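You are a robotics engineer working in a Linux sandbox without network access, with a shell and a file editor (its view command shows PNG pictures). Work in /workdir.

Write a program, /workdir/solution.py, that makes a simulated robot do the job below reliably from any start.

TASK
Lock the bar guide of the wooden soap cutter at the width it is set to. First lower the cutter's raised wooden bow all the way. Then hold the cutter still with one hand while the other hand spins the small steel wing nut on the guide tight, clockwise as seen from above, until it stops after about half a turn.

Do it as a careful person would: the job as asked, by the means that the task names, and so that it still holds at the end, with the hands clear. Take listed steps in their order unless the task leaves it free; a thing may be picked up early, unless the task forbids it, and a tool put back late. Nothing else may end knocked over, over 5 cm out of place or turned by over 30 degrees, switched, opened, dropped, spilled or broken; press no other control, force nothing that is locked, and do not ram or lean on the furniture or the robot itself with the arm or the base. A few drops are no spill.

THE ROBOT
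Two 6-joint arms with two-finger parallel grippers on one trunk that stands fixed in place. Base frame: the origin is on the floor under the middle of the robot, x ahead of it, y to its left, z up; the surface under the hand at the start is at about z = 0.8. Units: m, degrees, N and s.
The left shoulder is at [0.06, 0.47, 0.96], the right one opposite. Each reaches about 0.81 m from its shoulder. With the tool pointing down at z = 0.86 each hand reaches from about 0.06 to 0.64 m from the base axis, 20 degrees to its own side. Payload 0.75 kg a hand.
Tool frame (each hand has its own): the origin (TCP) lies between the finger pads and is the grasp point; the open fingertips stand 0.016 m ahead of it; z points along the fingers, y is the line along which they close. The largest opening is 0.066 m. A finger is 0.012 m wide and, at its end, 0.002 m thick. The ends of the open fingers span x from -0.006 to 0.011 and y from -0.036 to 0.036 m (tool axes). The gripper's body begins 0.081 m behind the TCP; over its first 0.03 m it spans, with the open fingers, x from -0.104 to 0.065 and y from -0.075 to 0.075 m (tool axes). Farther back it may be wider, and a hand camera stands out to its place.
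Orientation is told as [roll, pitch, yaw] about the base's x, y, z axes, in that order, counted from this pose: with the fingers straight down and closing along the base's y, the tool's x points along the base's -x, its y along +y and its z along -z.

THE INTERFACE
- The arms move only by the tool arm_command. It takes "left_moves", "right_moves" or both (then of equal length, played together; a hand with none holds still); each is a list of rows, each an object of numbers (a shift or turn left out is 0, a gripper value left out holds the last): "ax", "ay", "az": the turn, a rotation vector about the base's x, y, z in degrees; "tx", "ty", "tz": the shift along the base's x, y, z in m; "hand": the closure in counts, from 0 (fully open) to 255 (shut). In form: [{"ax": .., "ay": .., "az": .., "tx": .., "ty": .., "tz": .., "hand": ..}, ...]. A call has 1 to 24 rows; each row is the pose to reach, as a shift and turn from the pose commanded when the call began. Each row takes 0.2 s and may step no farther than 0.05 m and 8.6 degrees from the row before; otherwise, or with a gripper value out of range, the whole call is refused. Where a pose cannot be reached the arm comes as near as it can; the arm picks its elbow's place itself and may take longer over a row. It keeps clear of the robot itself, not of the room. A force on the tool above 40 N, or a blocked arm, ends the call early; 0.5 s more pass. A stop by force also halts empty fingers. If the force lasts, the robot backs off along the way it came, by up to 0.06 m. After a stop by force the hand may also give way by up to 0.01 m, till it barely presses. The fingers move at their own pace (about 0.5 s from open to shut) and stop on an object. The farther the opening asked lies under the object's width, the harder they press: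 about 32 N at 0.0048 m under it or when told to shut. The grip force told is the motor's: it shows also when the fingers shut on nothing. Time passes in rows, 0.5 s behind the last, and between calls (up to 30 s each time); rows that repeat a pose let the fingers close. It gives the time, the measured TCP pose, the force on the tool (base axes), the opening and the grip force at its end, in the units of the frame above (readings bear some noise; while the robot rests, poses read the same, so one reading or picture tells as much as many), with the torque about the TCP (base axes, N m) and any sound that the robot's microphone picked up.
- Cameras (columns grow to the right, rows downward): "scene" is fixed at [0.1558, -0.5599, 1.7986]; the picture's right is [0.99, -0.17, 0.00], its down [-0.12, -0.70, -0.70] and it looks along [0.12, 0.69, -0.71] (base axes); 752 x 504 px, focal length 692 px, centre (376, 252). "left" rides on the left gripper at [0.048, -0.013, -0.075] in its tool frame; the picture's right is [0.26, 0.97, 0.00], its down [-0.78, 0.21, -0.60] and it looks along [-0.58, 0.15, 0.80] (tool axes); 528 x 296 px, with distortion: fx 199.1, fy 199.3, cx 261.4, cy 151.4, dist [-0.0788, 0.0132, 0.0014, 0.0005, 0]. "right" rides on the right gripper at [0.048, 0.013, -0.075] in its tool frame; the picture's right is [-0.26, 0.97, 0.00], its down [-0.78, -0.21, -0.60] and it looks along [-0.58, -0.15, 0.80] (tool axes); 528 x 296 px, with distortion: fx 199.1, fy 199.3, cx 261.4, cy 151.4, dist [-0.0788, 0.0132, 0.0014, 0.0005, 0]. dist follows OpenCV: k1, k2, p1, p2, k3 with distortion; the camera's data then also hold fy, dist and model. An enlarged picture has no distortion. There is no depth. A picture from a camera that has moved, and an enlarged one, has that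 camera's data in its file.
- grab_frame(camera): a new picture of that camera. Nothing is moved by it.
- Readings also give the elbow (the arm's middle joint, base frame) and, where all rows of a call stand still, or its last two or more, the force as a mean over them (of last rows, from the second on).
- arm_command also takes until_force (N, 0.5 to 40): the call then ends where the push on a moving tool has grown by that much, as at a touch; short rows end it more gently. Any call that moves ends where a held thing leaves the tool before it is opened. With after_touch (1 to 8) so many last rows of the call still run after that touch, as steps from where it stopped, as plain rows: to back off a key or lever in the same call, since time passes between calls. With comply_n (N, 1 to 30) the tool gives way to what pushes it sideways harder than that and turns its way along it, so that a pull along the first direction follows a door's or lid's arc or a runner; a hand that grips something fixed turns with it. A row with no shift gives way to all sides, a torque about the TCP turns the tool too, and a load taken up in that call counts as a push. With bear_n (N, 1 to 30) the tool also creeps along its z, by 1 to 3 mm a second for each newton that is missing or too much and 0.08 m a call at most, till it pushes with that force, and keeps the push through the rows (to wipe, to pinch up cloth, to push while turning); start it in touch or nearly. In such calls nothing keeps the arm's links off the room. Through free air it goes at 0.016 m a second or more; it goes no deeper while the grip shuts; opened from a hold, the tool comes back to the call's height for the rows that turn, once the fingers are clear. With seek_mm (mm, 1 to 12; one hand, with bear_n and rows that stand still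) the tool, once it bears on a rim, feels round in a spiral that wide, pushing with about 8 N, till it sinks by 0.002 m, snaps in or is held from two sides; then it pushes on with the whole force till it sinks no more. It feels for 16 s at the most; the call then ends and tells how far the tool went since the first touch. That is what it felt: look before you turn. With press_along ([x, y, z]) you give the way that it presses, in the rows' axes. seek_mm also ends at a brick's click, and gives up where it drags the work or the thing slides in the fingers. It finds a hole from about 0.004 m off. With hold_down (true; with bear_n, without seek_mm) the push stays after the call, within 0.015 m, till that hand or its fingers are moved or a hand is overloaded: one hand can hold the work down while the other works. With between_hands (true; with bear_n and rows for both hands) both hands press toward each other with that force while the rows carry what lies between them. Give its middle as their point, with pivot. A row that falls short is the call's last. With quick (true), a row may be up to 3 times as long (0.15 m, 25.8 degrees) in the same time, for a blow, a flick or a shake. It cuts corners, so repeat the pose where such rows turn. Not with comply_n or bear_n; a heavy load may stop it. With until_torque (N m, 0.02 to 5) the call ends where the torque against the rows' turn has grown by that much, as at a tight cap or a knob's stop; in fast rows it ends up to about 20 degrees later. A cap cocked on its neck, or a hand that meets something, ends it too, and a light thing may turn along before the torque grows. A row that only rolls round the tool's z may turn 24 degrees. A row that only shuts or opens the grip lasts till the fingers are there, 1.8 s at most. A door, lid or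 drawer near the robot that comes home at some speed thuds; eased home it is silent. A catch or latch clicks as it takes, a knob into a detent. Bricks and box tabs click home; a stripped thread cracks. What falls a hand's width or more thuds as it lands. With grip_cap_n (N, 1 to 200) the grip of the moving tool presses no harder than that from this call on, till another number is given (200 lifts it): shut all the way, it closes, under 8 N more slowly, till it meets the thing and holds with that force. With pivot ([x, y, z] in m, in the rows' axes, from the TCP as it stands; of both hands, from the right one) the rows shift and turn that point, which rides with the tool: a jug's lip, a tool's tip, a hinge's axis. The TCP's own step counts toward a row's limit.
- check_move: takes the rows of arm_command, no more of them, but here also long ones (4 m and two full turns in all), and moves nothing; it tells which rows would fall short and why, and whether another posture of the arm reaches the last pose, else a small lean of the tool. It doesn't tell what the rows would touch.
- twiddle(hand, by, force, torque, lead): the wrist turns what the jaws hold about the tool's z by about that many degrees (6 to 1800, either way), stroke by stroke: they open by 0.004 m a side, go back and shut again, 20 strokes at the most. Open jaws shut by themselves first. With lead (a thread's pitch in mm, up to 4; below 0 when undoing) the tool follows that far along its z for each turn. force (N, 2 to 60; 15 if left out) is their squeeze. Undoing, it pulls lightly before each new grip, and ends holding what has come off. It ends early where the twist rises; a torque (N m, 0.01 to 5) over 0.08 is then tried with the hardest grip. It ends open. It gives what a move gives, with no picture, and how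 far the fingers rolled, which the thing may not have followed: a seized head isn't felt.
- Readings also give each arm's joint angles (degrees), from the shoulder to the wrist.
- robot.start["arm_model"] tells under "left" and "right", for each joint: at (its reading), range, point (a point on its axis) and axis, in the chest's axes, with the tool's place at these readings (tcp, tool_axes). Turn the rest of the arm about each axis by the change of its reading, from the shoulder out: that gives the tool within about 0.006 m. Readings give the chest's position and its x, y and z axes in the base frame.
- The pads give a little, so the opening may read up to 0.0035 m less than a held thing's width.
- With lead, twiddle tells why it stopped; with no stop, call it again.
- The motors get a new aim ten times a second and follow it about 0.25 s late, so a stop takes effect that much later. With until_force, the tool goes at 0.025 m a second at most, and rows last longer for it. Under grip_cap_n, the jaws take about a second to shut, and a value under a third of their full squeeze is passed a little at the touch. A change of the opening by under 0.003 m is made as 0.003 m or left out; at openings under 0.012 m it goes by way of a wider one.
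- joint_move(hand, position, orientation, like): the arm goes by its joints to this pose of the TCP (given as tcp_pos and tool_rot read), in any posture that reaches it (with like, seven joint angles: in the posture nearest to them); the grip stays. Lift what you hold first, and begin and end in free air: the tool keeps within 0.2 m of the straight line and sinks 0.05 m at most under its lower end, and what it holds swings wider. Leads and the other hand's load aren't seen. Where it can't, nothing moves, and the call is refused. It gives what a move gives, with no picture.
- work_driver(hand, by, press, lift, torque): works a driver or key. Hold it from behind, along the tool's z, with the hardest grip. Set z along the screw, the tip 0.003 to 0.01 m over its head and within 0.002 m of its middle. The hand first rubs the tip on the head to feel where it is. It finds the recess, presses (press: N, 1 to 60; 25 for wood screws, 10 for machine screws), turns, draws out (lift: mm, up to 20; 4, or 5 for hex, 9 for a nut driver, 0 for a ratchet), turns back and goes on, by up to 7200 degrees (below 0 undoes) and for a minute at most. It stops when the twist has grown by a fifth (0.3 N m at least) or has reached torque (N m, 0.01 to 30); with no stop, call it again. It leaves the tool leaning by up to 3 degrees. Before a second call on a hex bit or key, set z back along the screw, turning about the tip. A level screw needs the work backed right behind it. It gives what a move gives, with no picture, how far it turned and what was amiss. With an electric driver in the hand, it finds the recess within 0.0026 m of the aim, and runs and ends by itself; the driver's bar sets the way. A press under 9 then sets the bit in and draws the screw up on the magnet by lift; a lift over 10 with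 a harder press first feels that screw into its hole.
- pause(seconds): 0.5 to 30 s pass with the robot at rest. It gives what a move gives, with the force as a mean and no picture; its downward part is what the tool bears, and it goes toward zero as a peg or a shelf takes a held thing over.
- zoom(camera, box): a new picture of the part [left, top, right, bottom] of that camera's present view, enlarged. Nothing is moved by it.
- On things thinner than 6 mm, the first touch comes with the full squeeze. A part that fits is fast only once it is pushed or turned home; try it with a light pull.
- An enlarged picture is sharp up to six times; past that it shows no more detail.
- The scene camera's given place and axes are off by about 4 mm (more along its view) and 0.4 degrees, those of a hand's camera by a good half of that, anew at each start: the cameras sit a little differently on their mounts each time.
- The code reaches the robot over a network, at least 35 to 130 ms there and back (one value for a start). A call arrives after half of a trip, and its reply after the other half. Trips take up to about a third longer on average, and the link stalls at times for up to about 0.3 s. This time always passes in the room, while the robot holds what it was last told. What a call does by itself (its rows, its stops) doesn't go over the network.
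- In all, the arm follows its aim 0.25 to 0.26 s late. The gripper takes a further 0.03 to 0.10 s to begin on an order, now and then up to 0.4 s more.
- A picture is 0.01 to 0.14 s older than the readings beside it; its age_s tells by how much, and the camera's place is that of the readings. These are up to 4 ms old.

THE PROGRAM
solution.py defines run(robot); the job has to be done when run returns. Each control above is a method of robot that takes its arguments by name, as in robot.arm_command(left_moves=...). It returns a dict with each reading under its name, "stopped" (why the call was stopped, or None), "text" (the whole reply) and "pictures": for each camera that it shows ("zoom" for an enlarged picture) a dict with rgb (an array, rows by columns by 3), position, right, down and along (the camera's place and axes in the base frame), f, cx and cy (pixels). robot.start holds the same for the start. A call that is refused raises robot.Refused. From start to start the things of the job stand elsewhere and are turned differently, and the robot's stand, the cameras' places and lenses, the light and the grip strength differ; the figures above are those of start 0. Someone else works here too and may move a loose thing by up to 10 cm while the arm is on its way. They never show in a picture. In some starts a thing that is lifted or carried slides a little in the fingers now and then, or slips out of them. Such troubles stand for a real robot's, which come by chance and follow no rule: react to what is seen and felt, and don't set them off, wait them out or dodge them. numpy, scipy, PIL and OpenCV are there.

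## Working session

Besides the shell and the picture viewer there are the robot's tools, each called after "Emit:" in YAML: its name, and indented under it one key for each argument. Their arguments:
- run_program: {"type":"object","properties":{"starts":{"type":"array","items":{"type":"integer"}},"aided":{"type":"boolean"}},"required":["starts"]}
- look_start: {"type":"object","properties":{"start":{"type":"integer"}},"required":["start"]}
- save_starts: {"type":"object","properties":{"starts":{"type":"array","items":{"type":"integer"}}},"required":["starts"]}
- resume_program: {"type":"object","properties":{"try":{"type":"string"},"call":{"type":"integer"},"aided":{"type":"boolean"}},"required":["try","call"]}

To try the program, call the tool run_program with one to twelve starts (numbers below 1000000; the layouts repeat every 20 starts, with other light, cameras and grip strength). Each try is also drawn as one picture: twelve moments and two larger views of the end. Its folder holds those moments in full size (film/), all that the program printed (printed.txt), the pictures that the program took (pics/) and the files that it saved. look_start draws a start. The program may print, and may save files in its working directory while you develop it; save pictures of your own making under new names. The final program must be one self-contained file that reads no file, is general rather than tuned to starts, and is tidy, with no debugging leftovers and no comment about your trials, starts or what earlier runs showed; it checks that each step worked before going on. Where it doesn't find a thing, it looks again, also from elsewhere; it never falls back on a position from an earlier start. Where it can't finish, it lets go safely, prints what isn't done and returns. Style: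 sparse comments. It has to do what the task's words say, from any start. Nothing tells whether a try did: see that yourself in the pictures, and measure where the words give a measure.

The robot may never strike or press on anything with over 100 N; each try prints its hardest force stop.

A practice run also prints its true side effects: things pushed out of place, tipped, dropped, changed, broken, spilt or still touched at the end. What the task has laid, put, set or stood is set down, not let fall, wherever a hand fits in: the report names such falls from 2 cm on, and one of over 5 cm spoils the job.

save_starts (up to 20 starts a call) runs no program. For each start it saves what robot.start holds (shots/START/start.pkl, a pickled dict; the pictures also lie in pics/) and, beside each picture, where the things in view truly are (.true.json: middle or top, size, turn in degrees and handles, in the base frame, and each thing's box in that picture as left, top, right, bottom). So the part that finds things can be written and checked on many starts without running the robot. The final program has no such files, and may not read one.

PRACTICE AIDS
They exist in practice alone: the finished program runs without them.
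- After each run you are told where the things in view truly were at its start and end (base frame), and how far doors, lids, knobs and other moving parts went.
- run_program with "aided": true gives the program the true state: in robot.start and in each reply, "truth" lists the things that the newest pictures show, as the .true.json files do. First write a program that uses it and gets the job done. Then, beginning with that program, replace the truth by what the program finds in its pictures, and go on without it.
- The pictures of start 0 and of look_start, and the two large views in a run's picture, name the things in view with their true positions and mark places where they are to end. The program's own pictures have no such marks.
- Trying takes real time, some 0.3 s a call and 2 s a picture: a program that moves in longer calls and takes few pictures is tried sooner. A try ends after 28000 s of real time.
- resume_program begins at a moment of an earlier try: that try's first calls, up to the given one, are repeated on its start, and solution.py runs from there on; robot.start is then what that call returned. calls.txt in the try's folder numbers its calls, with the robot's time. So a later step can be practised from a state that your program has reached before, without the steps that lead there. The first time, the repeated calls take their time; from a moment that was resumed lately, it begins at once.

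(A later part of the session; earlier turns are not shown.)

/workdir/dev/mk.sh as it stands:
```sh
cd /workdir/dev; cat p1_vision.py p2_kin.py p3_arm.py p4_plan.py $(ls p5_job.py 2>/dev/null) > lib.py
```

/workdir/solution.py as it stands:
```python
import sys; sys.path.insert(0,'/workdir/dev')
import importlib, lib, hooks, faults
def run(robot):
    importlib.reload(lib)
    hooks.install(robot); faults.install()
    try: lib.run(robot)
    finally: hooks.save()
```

Emit:
run_program:
  starts: [47,49]
  aided: true

```text
start 47: the program ran to its end; ended at 188 s after 135 calls; force stops 0; side effects: none; picture: runs/021_start47/film.png
truly, at the start (base frame, m): cutter bow middle [0.502, 0.064, 0.948], turned to 68.0 degrees (shut 0.0, open 68.0); wooden soap cutter middle [0.365, 0.127, 0.858], turned -86.0 degrees; wing nut middle [0.386, -0.03, 0.854], turned to 180.0 degrees (shut 0.0, open 360.0)
truly, at the end (base frame, m): cutter bow middle [0.375, 0.055, 0.919], turned to -0.0 degrees (shut 0.0, open 68.0); wooden soap cutter middle [0.365, 0.127, 0.858], turned -85.0 degrees; wing nut middle [0.386, -0.03, 0.854], turned to 0.0 degrees (shut 0.0, open 360.0)
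truly, parts that move: cutter bow turns from 0 (shut) to 68 (open) degrees: 68 at the start, -0 to 68 on the way, -0 at the end; wing nut turns from 0 (shut) to 360 (open) degrees: 180 at the start, -0 to 180 on the way, 0 at the end; mixing disc turns from 0 (shut) to 360 (open) degrees: 0 at the start, 0 to 0 on the way, 0 at the end
FAULT blind
The bow is down and the wing nut is tight.

start 49: the program ran to its end; ended at 224 s after 162 calls; force stops 0; side effects: none; picture: runs/021_start49/film.png
truly, at the start (base frame, m): cutter bow middle [0.27, 0.0, 0.948], turned to 68.0 degrees (shut 0.0, open 68.0); wooden soap cutter middle [0.395, -0.082, 0.858], turned 86.0 degrees; wing nut middle [0.399, 0.077, 0.854], turned to 180.0 degrees (shut 0.0, open 360.0)
truly, at the end (base frame, m): cutter bow middle [0.397, -0.01, 0.919], turned to -0.0 degrees (shut 0.0, open 68.0); wooden soap cutter middle [0.395, -0.083, 0.858], turned 85.0 degrees; wing nut middle [0.4, 0.076, 0.854], turned to 0.0 degrees (shut 0.0, open 360.0)
truly, parts that move: cutter bow turns from 0 (shut) to 68 (open) degrees: 68 at the start, -0 to 68 on the way, -0 at the end; wing nut turns from 0 (shut) to 360 (open) degrees: 180 at the start, -0 to 180 on the way, 0 at the end
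FAULT blind
The bow is down and the wing nut is tight.
```

View /workdir/runs/020_start44/film.png

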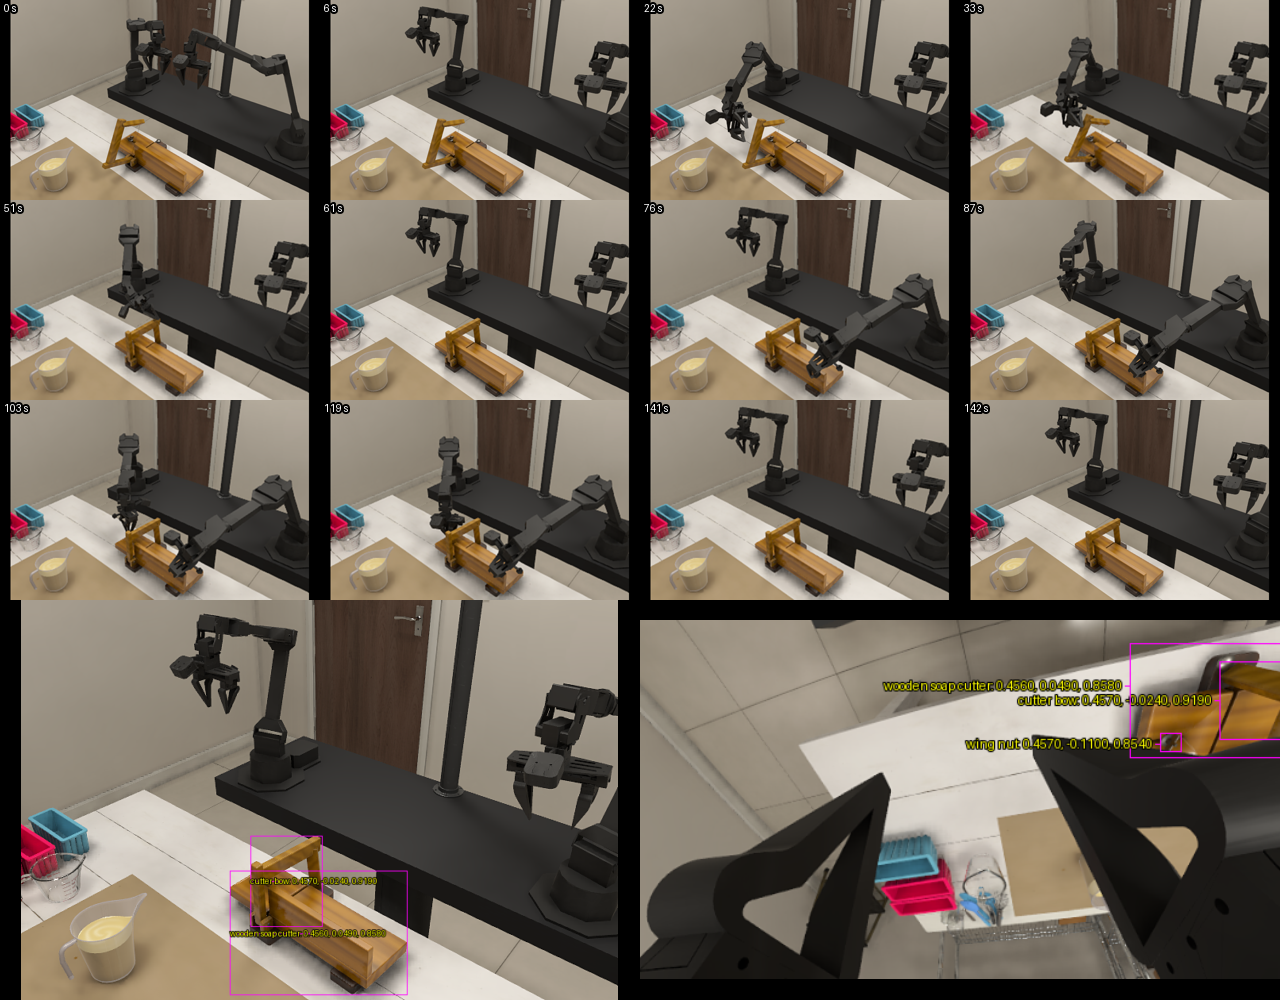

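```bash
cd /workdir/dev; sh mk.sh; awk 'length>120{print FILENAME": "FNR}' lib.py; cp lib.py ../solution.py
```

```text
(no output)
```

Emit:
run_program:
  starts: [130,131,132,133,134,135,136,137,138,139,127,124]

```text
start 130: the program ran to its end; ended at 156 s after 90 calls; force stops 0; side effects: none; picture: runs/022_start130/film.png
truly, at the start (base frame, m): cutter bow middle [0.451, 0.01, 0.948], turned to 68.0 degrees (shut 0.0, open 68.0); wooden soap cutter middle [0.342, 0.113, 0.858], turned -104.0 degrees; wing nut middle [0.311, -0.042, 0.854], turned to 180.0 degrees (shut 0.0, open 360.0)
truly, at the end (base frame, m): cutter bow middle [0.328, 0.041, 0.919], turned to -0.0 degrees (shut 0.0, open 68.0); wooden soap cutter middle [0.342, 0.113, 0.858], turned -104.0 degrees; wing nut middle [0.311, -0.043, 0.854], turned to 0.0 degrees (shut 0.0, open 360.0); silicone loaf mould middle [0.548, -0.563, 0.835], turned -89.0 degrees; steel measuring tablespoon middle [0.543, 0.539, 0.804], turned -82.0 degrees
truly, parts that move: cutter bow turns from 0 (shut) to 68 (open) degrees: 68 at the start, 0 to 68 on the way, -0 at the end; wing nut turns from 0 (shut) to 360 (open) degrees: 180 at the start, -0 to 180 on the way, 0 at the end; mixing disc turns from 0 (shut) to 360 (open) degrees: 0 at the start, 0 to 0 on the way, 0 at the end; alcohol spray bottle trigger turns from 0 (shut) to 20 (open) degrees: -0 at the start, -0 to -0 on the way, -0 at the end
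The bow is down and the wing nut is tight.

start 131: the program ran to its end; ended at 168 s after 111 calls; force stops 0; side effects: none; picture: runs/022_start131/film.png
truly, at the start (base frame, m): cutter bow middle [0.277, 0.092, 0.948], turned to 68.0 degrees (shut 0.0, open 68.0); wooden soap cutter middle [0.397, 0.002, 0.858], turned 82.0 degrees; wing nut middle [0.409, 0.16, 0.854], turned to 180.0 degrees (shut 0.0, open 360.0); silicone loaf mould middle [0.598, -0.513, 0.835], turned -89.0 degrees
truly, at the end (base frame, m): cutter bow middle [0.401, 0.074, 0.919], turned to -0.0 degrees (shut 0.0, open 68.0); wooden soap cutter middle [0.396, 0.002, 0.858], turned 82.0 degrees; wing nut middle [0.409, 0.16, 0.854], turned to 0.0 degrees (shut 0.0, open 360.0)
truly, parts that move: cutter bow turns from 0 (shut) to 68 (open) degrees: 68 at the start, -0 to 68 on the way, -0 at the end; wing nut turns from 0 (shut) to 360 (open) degrees: 180 at the start, -0 to 180 on the way, 0 at the end; mixing disc turns from 0 (shut) to 360 (open) degrees: 0 at the start, 0 to 0 on the way, 0 at the end
The bow is down and the wing nut is tight.

start 132: the program ran to its end; ended at 157 s after 108 calls; force stops 0; side effects: none; picture: runs/022_start132/film.png
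truly, at the start (base frame, m): cutter bow middle [0.513, 0.08, 0.948], turned to 68.0 degrees (shut 0.0, open 68.0); wooden soap cutter middle [0.38, 0.15, 0.858], turned -89.0 degrees; wing nut middle [0.391, -0.008, 0.854], turned to 180.0 degrees (shut 0.0, open 360.0)
truly, at the end (base frame, m): cutter bow middle [0.386, 0.078, 0.919], turned to -0.0 degrees (shut 0.0, open 68.0); wooden soap cutter middle [0.381, 0.151, 0.858], turned -90.0 degrees; wing nut middle [0.391, -0.007, 0.854], turned to 0.0 degrees (shut 0.0, open 360.0); silicone loaf mould middle [0.548, -0.563, 0.835], turned -89.0 degrees
truly, parts that move: cutter bow turns from 0 (shut) to 68 (open) degrees: 68 at the start, -0 to 68 on the way, -0 at the end; wing nut turns from 0 (shut) to 360 (open) degrees: 180 at the start, -0 to 180 on the way, 0 at the end; mixing disc turns from 0 (shut) to 360 (open) degrees: 0 at the start, 0 to 0 on the way, 0 at the end
The bow is down and the wing nut is tight.

start 133: the program ran to its end; ended at 178 s after 119 calls; force stops 0; side effects: none; picture: runs/022_start133/film.png
truly, at the start (base frame, m): cutter bow middle [0.242, 0.215, 0.948], turned to 68.0 degrees (shut 0.0, open 68.0); wooden soap cutter middle [0.358, 0.121, 0.858], turned 80.0 degrees; wing nut middle [0.377, 0.278, 0.854], turned to 180.0 degrees (shut 0.0, open 360.0); steel measuring tablespoon middle [0.542, 0.489, 0.804], turned -82.0 degrees; silicone loaf mould middle [0.548, -0.613, 0.835], turned -89.0 degrees; lavender oil bottle cap middle [0.65, 0.435, 0.88], turned -80.0 degrees
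truly, at the end (base frame, m): cutter bow middle [0.366, 0.193, 0.919], turned to -0.0 degrees (shut 0.0, open 68.0); wooden soap cutter middle [0.358, 0.12, 0.858], turned 80.0 degrees; wing nut middle [0.377, 0.278, 0.854], turned to -0.0 degrees (shut 0.0, open 360.0); steel measuring tablespoon middle [0.542, 0.489, 0.804], turned -82.0 degrees
truly, parts that move: cutter bow turns from 0 (shut) to 68 (open) degrees: 68 at the start, -0 to 68 on the way, -0 at the end; wing nut turns from 0 (shut) to 360 (open) degrees: 180 at the start, -0 to 180 on the way, -0 at the end; kitchen scale tare button slides from 0 (shut) to 2 (open) mm: -0 at the start, -0 to -0 on the way, -0 at the end; alcohol spray bottle trigger turns from 0 (shut) to 20 (open) degrees: -0 at the start, -0 to -0 on the way, -0 at the end
The bow is down and the wing nut is tight.

start 134: the program ran to its end; ended at 155 s after 102 calls; force stops 0; side effects: none; picture: runs/022_start134/film.png
truly, at the start (base frame, m): cutter bow middle [0.479, 0.117, 0.948], turned to 68.0 degrees (shut 0.0, open 68.0); wooden soap cutter middle [0.354, 0.2, 0.858], turned -94.0 degrees; wing nut middle [0.35, 0.041, 0.854], turned to 180.0 degrees (shut 0.0, open 360.0); steel measuring tablespoon middle [0.542, 0.539, 0.804], turned -82.0 degrees; lavender oil bottle cap middle [0.65, 0.485, 0.88], turned -80.0 degrees; silicone loaf mould middle [0.548, -0.563, 0.835], turned -89.0 degrees; lavender oil bottle middle [0.65, 0.485, 0.842], turned -80.0 degrees
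truly, at the end (base frame, m): cutter bow middle [0.353, 0.127, 0.919], turned to -0.0 degrees (shut 0.0, open 68.0); wooden soap cutter middle [0.354, 0.2, 0.858], turned -95.0 degrees; wing nut middle [0.35, 0.041, 0.854], turned to 0.0 degrees (shut 0.0, open 360.0); silicone loaf mould middle [0.548, -0.563, 0.835], turned -89.0 degrees
truly, parts that move: cutter bow turns from 0 (shut) to 68 (open) degrees: 68 at the start, -0 to 68 on the way, -0 at the end; wing nut turns from 0 (shut) to 360 (open) degrees: 180 at the start, -0 to 180 on the way, 0 at the end; mixing disc turns from 0 (shut) to 360 (open) degrees: 0 at the start, 0 to 0 on the way, 0 at the end
The bow is down and the wing nut is tight.

start 135: the program ran to its end; ended at 164 s after 96 calls; force stops 0; side effects: none; picture: runs/022_start135/film.png
truly, at the start (base frame, m): cutter bow middle [0.262, -0.056, 0.948], turned to 68.0 degrees (shut 0.0, open 68.0); wooden soap cutter middle [0.405, -0.101, 0.858], turned 102.0 degrees; wing nut middle [0.365, 0.052, 0.854], turned to 180.0 degrees (shut 0.0, open 360.0)
truly, at the end (base frame, m): cutter bow middle [0.386, -0.031, 0.919], turned to -0.0 degrees (shut 0.0, open 68.0); wooden soap cutter middle [0.405, -0.102, 0.858], turned 101.0 degrees; wing nut middle [0.365, 0.052, 0.854], turned to 0.0 degrees (shut 0.0, open 360.0)
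truly, parts that move: cutter bow turns from 0 (shut) to 68 (open) degrees: 68 at the start, 0 to 68 on the way, -0 at the end; wing nut turns from 0 (shut) to 360 (open) degrees: 180 at the start, -0 to 180 on the way, 0 at the end
The bow is down and the wing nut is tight.

start 136: the program ran to its end; ended at 169 s after 110 calls; force stops 0; side effects: none; picture: runs/022_start136/film.png
truly, at the start (base frame, m): cutter bow middle [0.495, -0.077, 0.948], turned to 68.0 degrees (shut 0.0, open 68.0); wooden soap cutter middle [0.361, -0.01, 0.858], turned -87.0 degrees; wing nut middle [0.377, -0.168, 0.854], turned to 180.0 degrees (shut 0.0, open 360.0)
truly, at the end (base frame, m): cutter bow middle [0.369, -0.082, 0.919], turned to -0.0 degrees (shut 0.0, open 68.0); wooden soap cutter middle [0.361, -0.01, 0.858], turned -87.0 degrees; wing nut middle [0.378, -0.167, 0.854], turned to 0.0 degrees (shut 0.0, open 360.0); silicone loaf mould middle [0.548, -0.513, 0.835], turned -89.0 degrees; steel measuring tablespoon middle [0.542, 0.589, 0.804], turned -82.0 degrees
truly, parts that move: cutter bow turns from 0 (shut) to 68 (open) degrees: 68 at the start, -0 to 68 on the way, -0 at the end; wing nut turns from 0 (shut) to 360 (open) degrees: 180 at the start, -0 to 180 on the way, 0 at the end; mixing disc turns from 0 (shut) to 360 (open) degrees: 0 at the start, 0 to 0 on the way, 0 at the end
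The bow is down and the wing nut is tight.

start 137: the program ran to its end; ended at 164 s after 111 calls; force stops 0; side effects: none; picture: runs/022_start137/film.png
truly, at the start (base frame, m): cutter bow middle [0.302, 0.076, 0.948], turned to 68.0 degrees (shut 0.0, open 68.0); wooden soap cutter middle [0.432, 0.0, 0.858], turned 89.0 degrees; wing nut middle [0.427, 0.159, 0.854], turned to 180.0 degrees (shut 0.0, open 360.0)
truly, at the end (base frame, m): cutter bow middle [0.428, 0.073, 0.919], turned to -0.0 degrees (shut 0.0, open 68.0); wooden soap cutter middle [0.431, 0.0, 0.858], turned 89.0 degrees; wing nut middle [0.426, 0.159, 0.854], turned to -0.0 degrees (shut 0.0, open 360.0)
truly, parts that move: cutter bow turns from 0 (shut) to 68 (open) degrees: 68 at the start, -0 to 68 on the way, -0 at the end; wing nut turns from 0 (shut) to 360 (open) degrees: 180 at the start, -0 to 180 on the way, -0 at the end
The bow is down and the wing nut is tight.

start 138: the program ran to its end; ended at 204 s after 117 calls; force stops 0; side effects: none; picture: runs/022_start138/film.png
truly, at the start (base frame, m): cutter bow middle [0.452, 0.018, 0.948], turned to 68.0 degrees (shut 0.0, open 68.0); wooden soap cutter middle [0.329, 0.103, 0.858], turned -95.0 degrees; wing nut middle [0.322, -0.056, 0.854], turned to 180.0 degrees (shut 0.0, open 360.0)
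truly, at the end (base frame, m): cutter bow middle [0.326, 0.03, 0.919], turned to -0.0 degrees (shut 0.0, open 68.0); wooden soap cutter middle [0.328, 0.103, 0.858], turned -95.0 degrees; wing nut middle [0.322, -0.056, 0.854], turned to 0.0 degrees (shut 0.0, open 360.0); silicone loaf mould middle [0.548, -0.563, 0.835], turned -89.0 degrees
truly, parts that move: cutter bow turns from 0 (shut) to 68 (open) degrees: 68 at the start, -0 to 68 on the way, -0 at the end; wing nut turns from 0 (shut) to 360 (open) degrees: 180 at the start, -0 to 180 on the way, 0 at the end; mixing disc turns from 0 (shut) to 360 (open) degrees: 0 at the start, 0 to 0 on the way, 0 at the end
Setback: the cutter has been moved
The bow is down and the wing nut is tight.

start 139: the program ran to its end; ended at 210 s after 140 calls; force stops 0; side effects: none; picture: runs/022_start139/film.png
truly, at the start (base frame, m): cutter bow middle [0.28, -0.052, 0.948], turned to 68.0 degrees (shut 0.0, open 68.0); wooden soap cutter middle [0.398, -0.144, 0.858], turned 81.0 degrees; wing nut middle [0.414, 0.014, 0.854], turned to 180.0 degrees (shut 0.0, open 360.0)
truly, at the end (base frame, m): cutter bow middle [0.415, -0.077, 0.919], turned to -0.0 degrees (shut 0.0, open 68.0); wooden soap cutter middle [0.405, -0.15, 0.858], turned 78.0 degrees; wing nut middle [0.429, 0.007, 0.854], turned to -0.0 degrees (shut 0.0, open 360.0)
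truly, parts that move: cutter bow turns from 0 (shut) to 68 (open) degrees: 68 at the start, -0 to 68 on the way, -0 at the end; wing nut turns from 0 (shut) to 360 (open) degrees: 180 at the start, -0 to 180 on the way, -0 at the end
The bow is down and the wing nut is tight.

start 127: the program ran to its end; ended at 154 s after 93 calls; force stops 0; side effects: none; picture: runs/022_start127/film.png
truly, at the start (base frame, m): cutter bow middle [0.502, 0.064, 0.948], turned to 68.0 degrees (shut 0.0, open 68.0); wooden soap cutter middle [0.366, 0.127, 0.858], turned -86.0 degrees; wing nut middle [0.386, -0.03, 0.854], turned to 180.0 degrees (shut 0.0, open 360.0)
truly, at the end (base frame, m): cutter bow middle [0.376, 0.055, 0.919], turned to -0.0 degrees (shut 0.0, open 68.0); wooden soap cutter middle [0.366, 0.127, 0.858], turned -85.0 degrees; wing nut middle [0.387, -0.03, 0.854], turned to 0.0 degrees (shut 0.0, open 360.0)
truly, parts that move: cutter bow turns from 0 (shut) to 68 (open) degrees: 68 at the start, -0 to 68 on the way, -0 at the end; wing nut turns from 0 (shut) to 360 (open) degrees: 180 at the start, -0 to 180 on the way, 0 at the end; mixing disc turns from 0 (shut) to 360 (open) degrees: 0 at the start, 0 to 0 on the way, 0 at the end
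The bow is down and the wing nut is tight.

start 124: the program ran to its end; ended at 161 s after 95 calls; force stops 0; side effects: none; picture: runs/022_start124/film.png
truly, at the start (base frame, m): cutter bow middle [0.582, -0.031, 0.948], turned to 68.0 degrees (shut 0.0, open 68.0); wooden soap cutter middle [0.454, 0.048, 0.858], turned -93.0 degrees; wing nut middle [0.455, -0.111, 0.854], turned to 180.0 degrees (shut 0.0, open 360.0)
truly, at the end (base frame, m): cutter bow middle [0.454, -0.026, 0.919], turned to -0.0 degrees (shut 0.0, open 68.0); wooden soap cutter middle [0.452, 0.047, 0.858], turned -92.0 degrees; wing nut middle [0.455, -0.112, 0.854], turned to 0.0 degrees (shut 0.0, open 360.0)
truly, parts that move: cutter bow turns from 0 (shut) to 68 (open) degrees: 68 at the start, -0 to 68 on the way, -0 at the end; wing nut turns from 0 (shut) to 360 (open) degrees: 180 at the start, -0 to 180 on the way, 0 at the end; mixing disc turns from 0 (shut) to 360 (open) degrees: 0 at the start, 0 to 0 on the way, 0 at the end; alcohol spray bottle trigger turns from 0 (shut) to 20 (open) degrees: -0 at the start, -0 to -0 on the way, -0 at the end; kitchen scale tare button slides from 0 (shut) to 2 (open) mm: -0 at the start, -0 to -0 on the way, -0 at the end
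The bow is down and the wing nut is tight.
```

Emit:
run_program:
  starts: [120,121,122,123,125,126,128,129,144,146,147,152]

```text
start 120: the program ran to its end; ended at 166 s after 101 calls; force stops 0; side effects: none; picture: runs/023_start120/film.png
truly, at the start (base frame, m): cutter bow middle [0.49, 0.148, 0.948], turned to 68.0 degrees (shut 0.0, open 68.0); wooden soap cutter middle [0.357, 0.218, 0.858], turned -89.0 degrees; wing nut middle [0.369, 0.06, 0.854], turned to 180.0 degrees (shut 0.0, open 360.0); silicone loaf mould middle [0.598, -0.513, 0.835], turned -89.0 degrees
truly, at the end (base frame, m): cutter bow middle [0.364, 0.146, 0.919], turned to -0.0 degrees (shut 0.0, open 68.0); wooden soap cutter middle [0.358, 0.219, 0.858], turned -89.0 degrees; wing nut middle [0.369, 0.061, 0.854], turned to 0.0 degrees (shut 0.0, open 360.0)
truly, parts that move: cutter bow turns from 0 (shut) to 68 (open) degrees: 68 at the start, -0 to 68 on the way, -0 at the end; wing nut turns from 0 (shut) to 360 (open) degrees: 180 at the start, -0 to 180 on the way, 0 at the end; kitchen scale tare button slides from 0 (shut) to 2 (open) mm: -0 at the start, -0 to -0 on the way, -0 at the end
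The bow is down and the wing nut is tight.

start 121: the program ran to its end; ended at 180 s after 120 calls; force stops 0; side effects: none; picture: runs/023_start121/film.png
truly, at the start (base frame, m): cutter bow middle [0.33, 0.009, 0.948], turned to 68.0 degrees (shut 0.0, open 68.0); wooden soap cutter middle [0.454, -0.076, 0.858], turned 85.0 degrees; wing nut middle [0.46, 0.083, 0.854], turned to 180.0 degrees (shut 0.0, open 360.0)
truly, at the end (base frame, m): cutter bow middle [0.457, -0.004, 0.919], turned to -0.0 degrees (shut 0.0, open 68.0); wooden soap cutter middle [0.454, -0.077, 0.858], turned 84.0 degrees; wing nut middle [0.462, 0.082, 0.854], turned to 0.0 degrees (shut 0.0, open 360.0)
truly, parts that move: cutter bow turns from 0 (shut) to 68 (open) degrees: 68 at the start, -0 to 68 on the way, -0 at the end; wing nut turns from 0 (shut) to 360 (open) degrees: 180 at the start, -0 to 180 on the way, 0 at the end; kitchen scale tare button slides from 0 (shut) to 2 (open) mm: -0 at the start, -0 to -0 on the way, -0 at the end; alcohol spray bottle trigger turns from 0 (shut) to 20 (open) degrees: -0 at the start, -0 to -0 on the way, -0 at the end
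The bow is down and the wing nut is tight.

start 122: the program ran to its end; ended at 185 s after 129 calls; force stops 0; side effects: none; picture: runs/023_start122/film.png
truly, at the start (base frame, m): cutter bow middle [0.387, 0.005, 0.948], turned to 68.0 degrees (shut 0.0, open 68.0); wooden soap cutter middle [0.517, -0.07, 0.858], turned 89.0 degrees; wing nut middle [0.511, 0.089, 0.854], turned to 180.0 degrees (shut 0.0, open 360.0)
truly, at the end (base frame, m): cutter bow middle [0.512, 0.004, 0.919], turned to -0.0 degrees (shut 0.0, open 68.0); wooden soap cutter middle [0.516, -0.069, 0.858], turned 90.0 degrees; wing nut middle [0.509, 0.09, 0.854], turned to 0.0 degrees (shut 0.0, open 360.0)
truly, parts that move: cutter bow turns from 0 (shut) to 68 (open) degrees: 68 at the start, -0 to 68 on the way, -0 at the end; wing nut turns from 0 (shut) to 360 (open) degrees: 180 at the start, -0 to 180 on the way, 0 at the end
The bow is down and the wing nut is tight.

start 123: the program ran to its end; ended at 155 s after 101 calls; force stops 0; side effects: none; picture: runs/023_start123/film.png
truly, at the start (base frame, m): cutter bow middle [0.496, 0.178, 0.948], turned to 68.0 degrees (shut 0.0, open 68.0); wooden soap cutter middle [0.365, 0.25, 0.858], turned -90.0 degrees; wing nut middle [0.373, 0.092, 0.854], turned to 180.0 degrees (shut 0.0, open 360.0); steel measuring tablespoon middle [0.542, 0.539, 0.804], turned -82.0 degrees; lavender oil bottle cap middle [0.65, 0.485, 0.88], turned -80.0 degrees; silicone loaf mould middle [0.548, -0.563, 0.835], turned -89.0 degrees; lavender oil bottle middle [0.65, 0.485, 0.842], turned -80.0 degrees
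truly, at the end (base frame, m): cutter bow middle [0.369, 0.178, 0.919], turned to -0.0 degrees (shut 0.0, open 68.0); wooden soap cutter middle [0.364, 0.251, 0.858], turned -90.0 degrees; wing nut middle [0.373, 0.092, 0.854], turned to 0.0 degrees (shut 0.0, open 360.0); steel measuring tablespoon middle [0.542, 0.539, 0.804], turned -82.0 degrees; silicone loaf mould middle [0.548, -0.563, 0.835], turned -89.0 degrees
truly, parts that move: cutter bow turns from 0 (shut) to 68 (open) degrees: 68 at the start, -0 to 68 on the way, -0 at the end; wing nut turns from 0 (shut) to 360 (open) degrees: 180 at the start, -0 to 180 on the way, 0 at the end; alcohol spray bottle trigger turns from 0 (shut) to 20 (open) degrees: -0 at the start, -0 to -0 on the way, -0 at the end; mixing disc turns from 0 (shut) to 360 (open) degrees: 0 at the start, 0 to 0 on the way, 0 at the end; turbo button slides from 0 (shut) to 2 (open) mm: -0 at the start, -0 to -0 on the way, -0 at the end; kitchen scale tare button slides from 0 (shut) to 2 (open) mm: -0 at the start, -0 to -0 on the way, -0 at the end
The bow is down and the wing nut is tight.

start 125: the program ran to its end; ended at 160 s after 96 calls; force stops 0; side effects: none; picture: runs/023_start125/film.png
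truly, at the start (base frame, m): cutter bow middle [0.449, -0.083, 0.948], turned to 68.0 degrees (shut 0.0, open 68.0); wooden soap cutter middle [0.341, 0.021, 0.858], turned -105.0 degrees; wing nut middle [0.309, -0.134, 0.854], turned to 180.0 degrees (shut 0.0, open 360.0)
truly, at the end (base frame, m): cutter bow middle [0.326, -0.053, 0.919], turned to -0.0 degrees (shut 0.0, open 68.0); wooden soap cutter middle [0.339, 0.019, 0.858], turned -104.0 degrees; wing nut middle [0.31, -0.137, 0.854], turned to 0.0 degrees (shut 0.0, open 360.0); silicone loaf mould middle [0.548, -0.563, 0.835], turned -89.0 degrees
truly, parts that move: cutter bow turns from 0 (shut) to 68 (open) degrees: 68 at the start, -0 to 68 on the way, -0 at the end; wing nut turns from 0 (shut) to 360 (open) degrees: 180 at the start, -0 to 180 on the way, 0 at the end; mixing disc turns from 0 (shut) to 360 (open) degrees: 0 at the start, 0 to 0 on the way, 0 at the end
The bow is down and the wing nut is tight.

start 126: the program ran to its end; ended at 152 s after 92 calls; force stops 0; side effects: none; picture: runs/023_start126/film.png
truly, at the start (base frame, m): cutter bow middle [0.5, 0.19, 0.948], turned to 68.0 degrees (shut 0.0, open 68.0); wooden soap cutter middle [0.371, 0.268, 0.858], turned -92.0 degrees; wing nut middle [0.374, 0.109, 0.854], turned to 180.0 degrees (shut 0.0, open 360.0); silicone loaf mould middle [0.598, -0.513, 0.835], turned -89.0 degrees
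truly, at the end (base frame, m): cutter bow middle [0.375, 0.197, 0.919], turned to -0.0 degrees (shut 0.0, open 68.0); wooden soap cutter middle [0.372, 0.27, 0.858], turned -92.0 degrees; wing nut middle [0.376, 0.111, 0.854], turned to 0.0 degrees (shut 0.0, open 360.0)
truly, parts that move: cutter bow turns from 0 (shut) to 68 (open) degrees: 68 at the start, -0 to 68 on the way, -0 at the end; wing nut turns from 0 (shut) to 360 (open) degrees: 180 at the start, -0 to 180 on the way, 0 at the end
The bow is down and the wing nut is tight.

start 128: the program ran to its end; ended at 179 s after 115 calls; force stops 0; side effects: none; picture: runs/023_start128/film.png
truly, at the start (base frame, m): cutter bow middle [0.211, 0.067, 0.948], turned to 68.0 degrees (shut 0.0, open 68.0); wooden soap cutter middle [0.338, -0.013, 0.858], turned 87.0 degrees; wing nut middle [0.338, 0.146, 0.854], turned to 180.0 degrees (shut 0.0, open 360.0); silicone loaf mould middle [0.548, -0.513, 0.835], turned -89.0 degrees
truly, at the end (base frame, m): cutter bow middle [0.337, 0.06, 0.919], turned to -0.0 degrees (shut 0.0, open 68.0); wooden soap cutter middle [0.337, -0.013, 0.858], turned 87.0 degrees; wing nut middle [0.338, 0.146, 0.854], turned to 0.0 degrees (shut 0.0, open 360.0); silicone loaf mould middle [0.548, -0.513, 0.835], turned -89.0 degrees; steel measuring tablespoon middle [0.542, 0.589, 0.804], turned -82.0 degrees
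truly, parts that move: cutter bow turns from 0 (shut) to 68 (open) degrees: 68 at the start, -0 to 68 on the way, -0 at the end; wing nut turns from 0 (shut) to 360 (open) degrees: 180 at the start, -0 to 180 on the way, 0 at the end
The bow is down and the wing nut is tight.

start 129: the program ran to its end; ended at 181 s after 120 calls; force stops 0; side effects: none; picture: runs/023_start129/film.png
truly, at the start (base frame, m): cutter bow middle [0.27, 0.0, 0.948], turned to 68.0 degrees (shut 0.0, open 68.0); wooden soap cutter middle [0.395, -0.082, 0.858], turned 86.0 degrees; wing nut middle [0.399, 0.077, 0.854], turned to 180.0 degrees (shut 0.0, open 360.0)
truly, at the end (base frame, m): cutter bow middle [0.398, -0.01, 0.919], turned to -0.0 degrees (shut 0.0, open 68.0); wooden soap cutter middle [0.395, -0.083, 0.858], turned 85.0 degrees; wing nut middle [0.401, 0.076, 0.854], turned to 0.0 degrees (shut 0.0, open 360.0)
truly, parts that move: cutter bow turns from 0 (shut) to 68 (open) degrees: 68 at the start, -0 to 68 on the way, -0 at the end; wing nut turns from 0 (shut) to 360 (open) degrees: 180 at the start, -0 to 180 on the way, 0 at the end; mixing disc turns from 0 (shut) to 360 (open) degrees: 0 at the start, 0 to 0 on the way, 0 at the end
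The bow is down and the wing nut is tight.

start 144: the program ran to its end; ended at 155 s after 92 calls; force stops 0; side effects: none; picture: runs/023_start144/film.png
truly, at the start (base frame, m): cutter bow middle [0.582, -0.031, 0.948], turned to 68.0 degrees (shut 0.0, open 68.0); wooden soap cutter middle [0.454, 0.048, 0.858], turned -93.0 degrees; wing nut middle [0.455, -0.111, 0.854], turned to 180.0 degrees (shut 0.0, open 360.0)
truly, at the end (base frame, m): cutter bow middle [0.455, -0.025, 0.919], turned to -0.0 degrees (shut 0.0, open 68.0); wooden soap cutter middle [0.454, 0.048, 0.858], turned -93.0 degrees; wing nut middle [0.455, -0.111, 0.854], turned to 0.0 degrees (shut 0.0, open 360.0)
truly, parts that move: cutter bow turns from 0 (shut) to 68 (open) degrees: 68 at the start, -0 to 68 on the way, -0 at the end; wing nut turns from 0 (shut) to 360 (open) degrees: 180 at the start, -0 to 180 on the way, 0 at the end; mixing disc turns from 0 (shut) to 360 (open) degrees: 0 at the start, 0 to 0 on the way, 0 at the end; alcohol spray bottle trigger turns from 0 (shut) to 20 (open) degrees: -0 at the start, -0 to -0 on the way, -0 at the end; kitchen scale tare button slides from 0 (shut) to 2 (open) mm: -0 at the start, -0 to -0 on the way, -0 at the end
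The bow is down and the wing nut is tight.

start 146: the program ran to its end; ended at 145 s after 92 calls; force stops 0; side effects: none; picture: runs/023_start146/film.png
truly, at the start (base frame, m): cutter bow middle [0.5, 0.19, 0.948], turned to 68.0 degrees (shut 0.0, open 68.0); wooden soap cutter middle [0.371, 0.268, 0.858], turned -92.0 degrees; wing nut middle [0.374, 0.109, 0.854], turned to 180.0 degrees (shut 0.0, open 360.0); silicone loaf mould middle [0.598, -0.513, 0.835], turned -89.0 degrees
truly, at the end (base frame, m): cutter bow middle [0.376, 0.196, 0.919], turned to -0.0 degrees (shut 0.0, open 68.0); wooden soap cutter middle [0.372, 0.269, 0.858], turned -91.0 degrees; wing nut middle [0.378, 0.111, 0.854], turned to 0.0 degrees (shut 0.0, open 360.0)
truly, parts that move: cutter bow turns from 0 (shut) to 68 (open) degrees: 68 at the start, -0 to 68 on the way, -0 at the end; wing nut turns from 0 (shut) to 360 (open) degrees: 180 at the start, -0 to 180 on the way, 0 at the end
The bow is down and the wing nut is tight.

start 147: the program ran to its end; ended at 147 s after 95 calls; force stops 0; side effects: none; picture: runs/023_start147/film.png
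truly, at the start (base frame, m): cutter bow middle [0.502, 0.064, 0.948], turned to 68.0 degrees (shut 0.0, open 68.0); wooden soap cutter middle [0.365, 0.127, 0.858], turned -86.0 degrees; wing nut middle [0.386, -0.03, 0.854], turned to 180.0 degrees (shut 0.0, open 360.0)
truly, at the end (base frame, m): cutter bow middle [0.376, 0.055, 0.919], turned to -0.0 degrees (shut 0.0, open 68.0); wooden soap cutter middle [0.365, 0.127, 0.858], turned -85.0 degrees; wing nut middle [0.387, -0.03, 0.854], turned to 0.0 degrees (shut 0.0, open 360.0)
truly, parts that move: cutter bow turns from 0 (shut) to 68 (open) degrees: 68 at the start, -0 to 68 on the way, -0 at the end; wing nut turns from 0 (shut) to 360 (open) degrees: 180 at the start, -0 to 180 on the way, 0 at the end
The bow is down and the wing nut is tight.

start 152: the program ran to its end; ended at 158 s after 103 calls; force stops 0; side effects: none; picture: runs/023_start152/film.png
truly, at the start (base frame, m): cutter bow middle [0.513, 0.079, 0.948], turned to 68.0 degrees (shut 0.0, open 68.0); wooden soap cutter middle [0.38, 0.15, 0.858], turned -89.0 degrees; wing nut middle [0.391, -0.008, 0.854], turned to 180.0 degrees (shut 0.0, open 360.0)
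truly, at the end (base frame, m): cutter bow middle [0.386, 0.078, 0.919], turned to -0.0 degrees (shut 0.0, open 68.0); wooden soap cutter middle [0.38, 0.15, 0.858], turned -89.0 degrees; wing nut middle [0.393, -0.008, 0.854], turned to 0.0 degrees (shut 0.0, open 360.0); silicone loaf mould middle [0.548, -0.563, 0.835], turned -89.0 degrees
truly, parts that move: cutter bow turns from 0 (shut) to 68 (open) degrees: 68 at the start, -0 to 68 on the way, -0 at the end; wing nut turns from 0 (shut) to 360 (open) degrees: 180 at the start, -0 to 180 on the way, 0 at the end
The bow is down and the wing nut is tight.
```

```bash
cd /workdir; cmp solution.py dev/lib.py && echo same; wc -l solution.py; ls runs | tail -30
```

```text
same
940 solution.py
020_start42
020_start44
020_start52
020_start56
021_start47
021_start49
022_start124
022_start127
022_start130
022_start131
022_start132
022_start133
022_start134
022_start135
022_start136
022_start137
022_start138
022_start139
023_start120
023_start121
023_start122
023_start123
023_start125
023_start126
023_start128
023_start129
023_start144
023_start146
023_start147
023_start152
```

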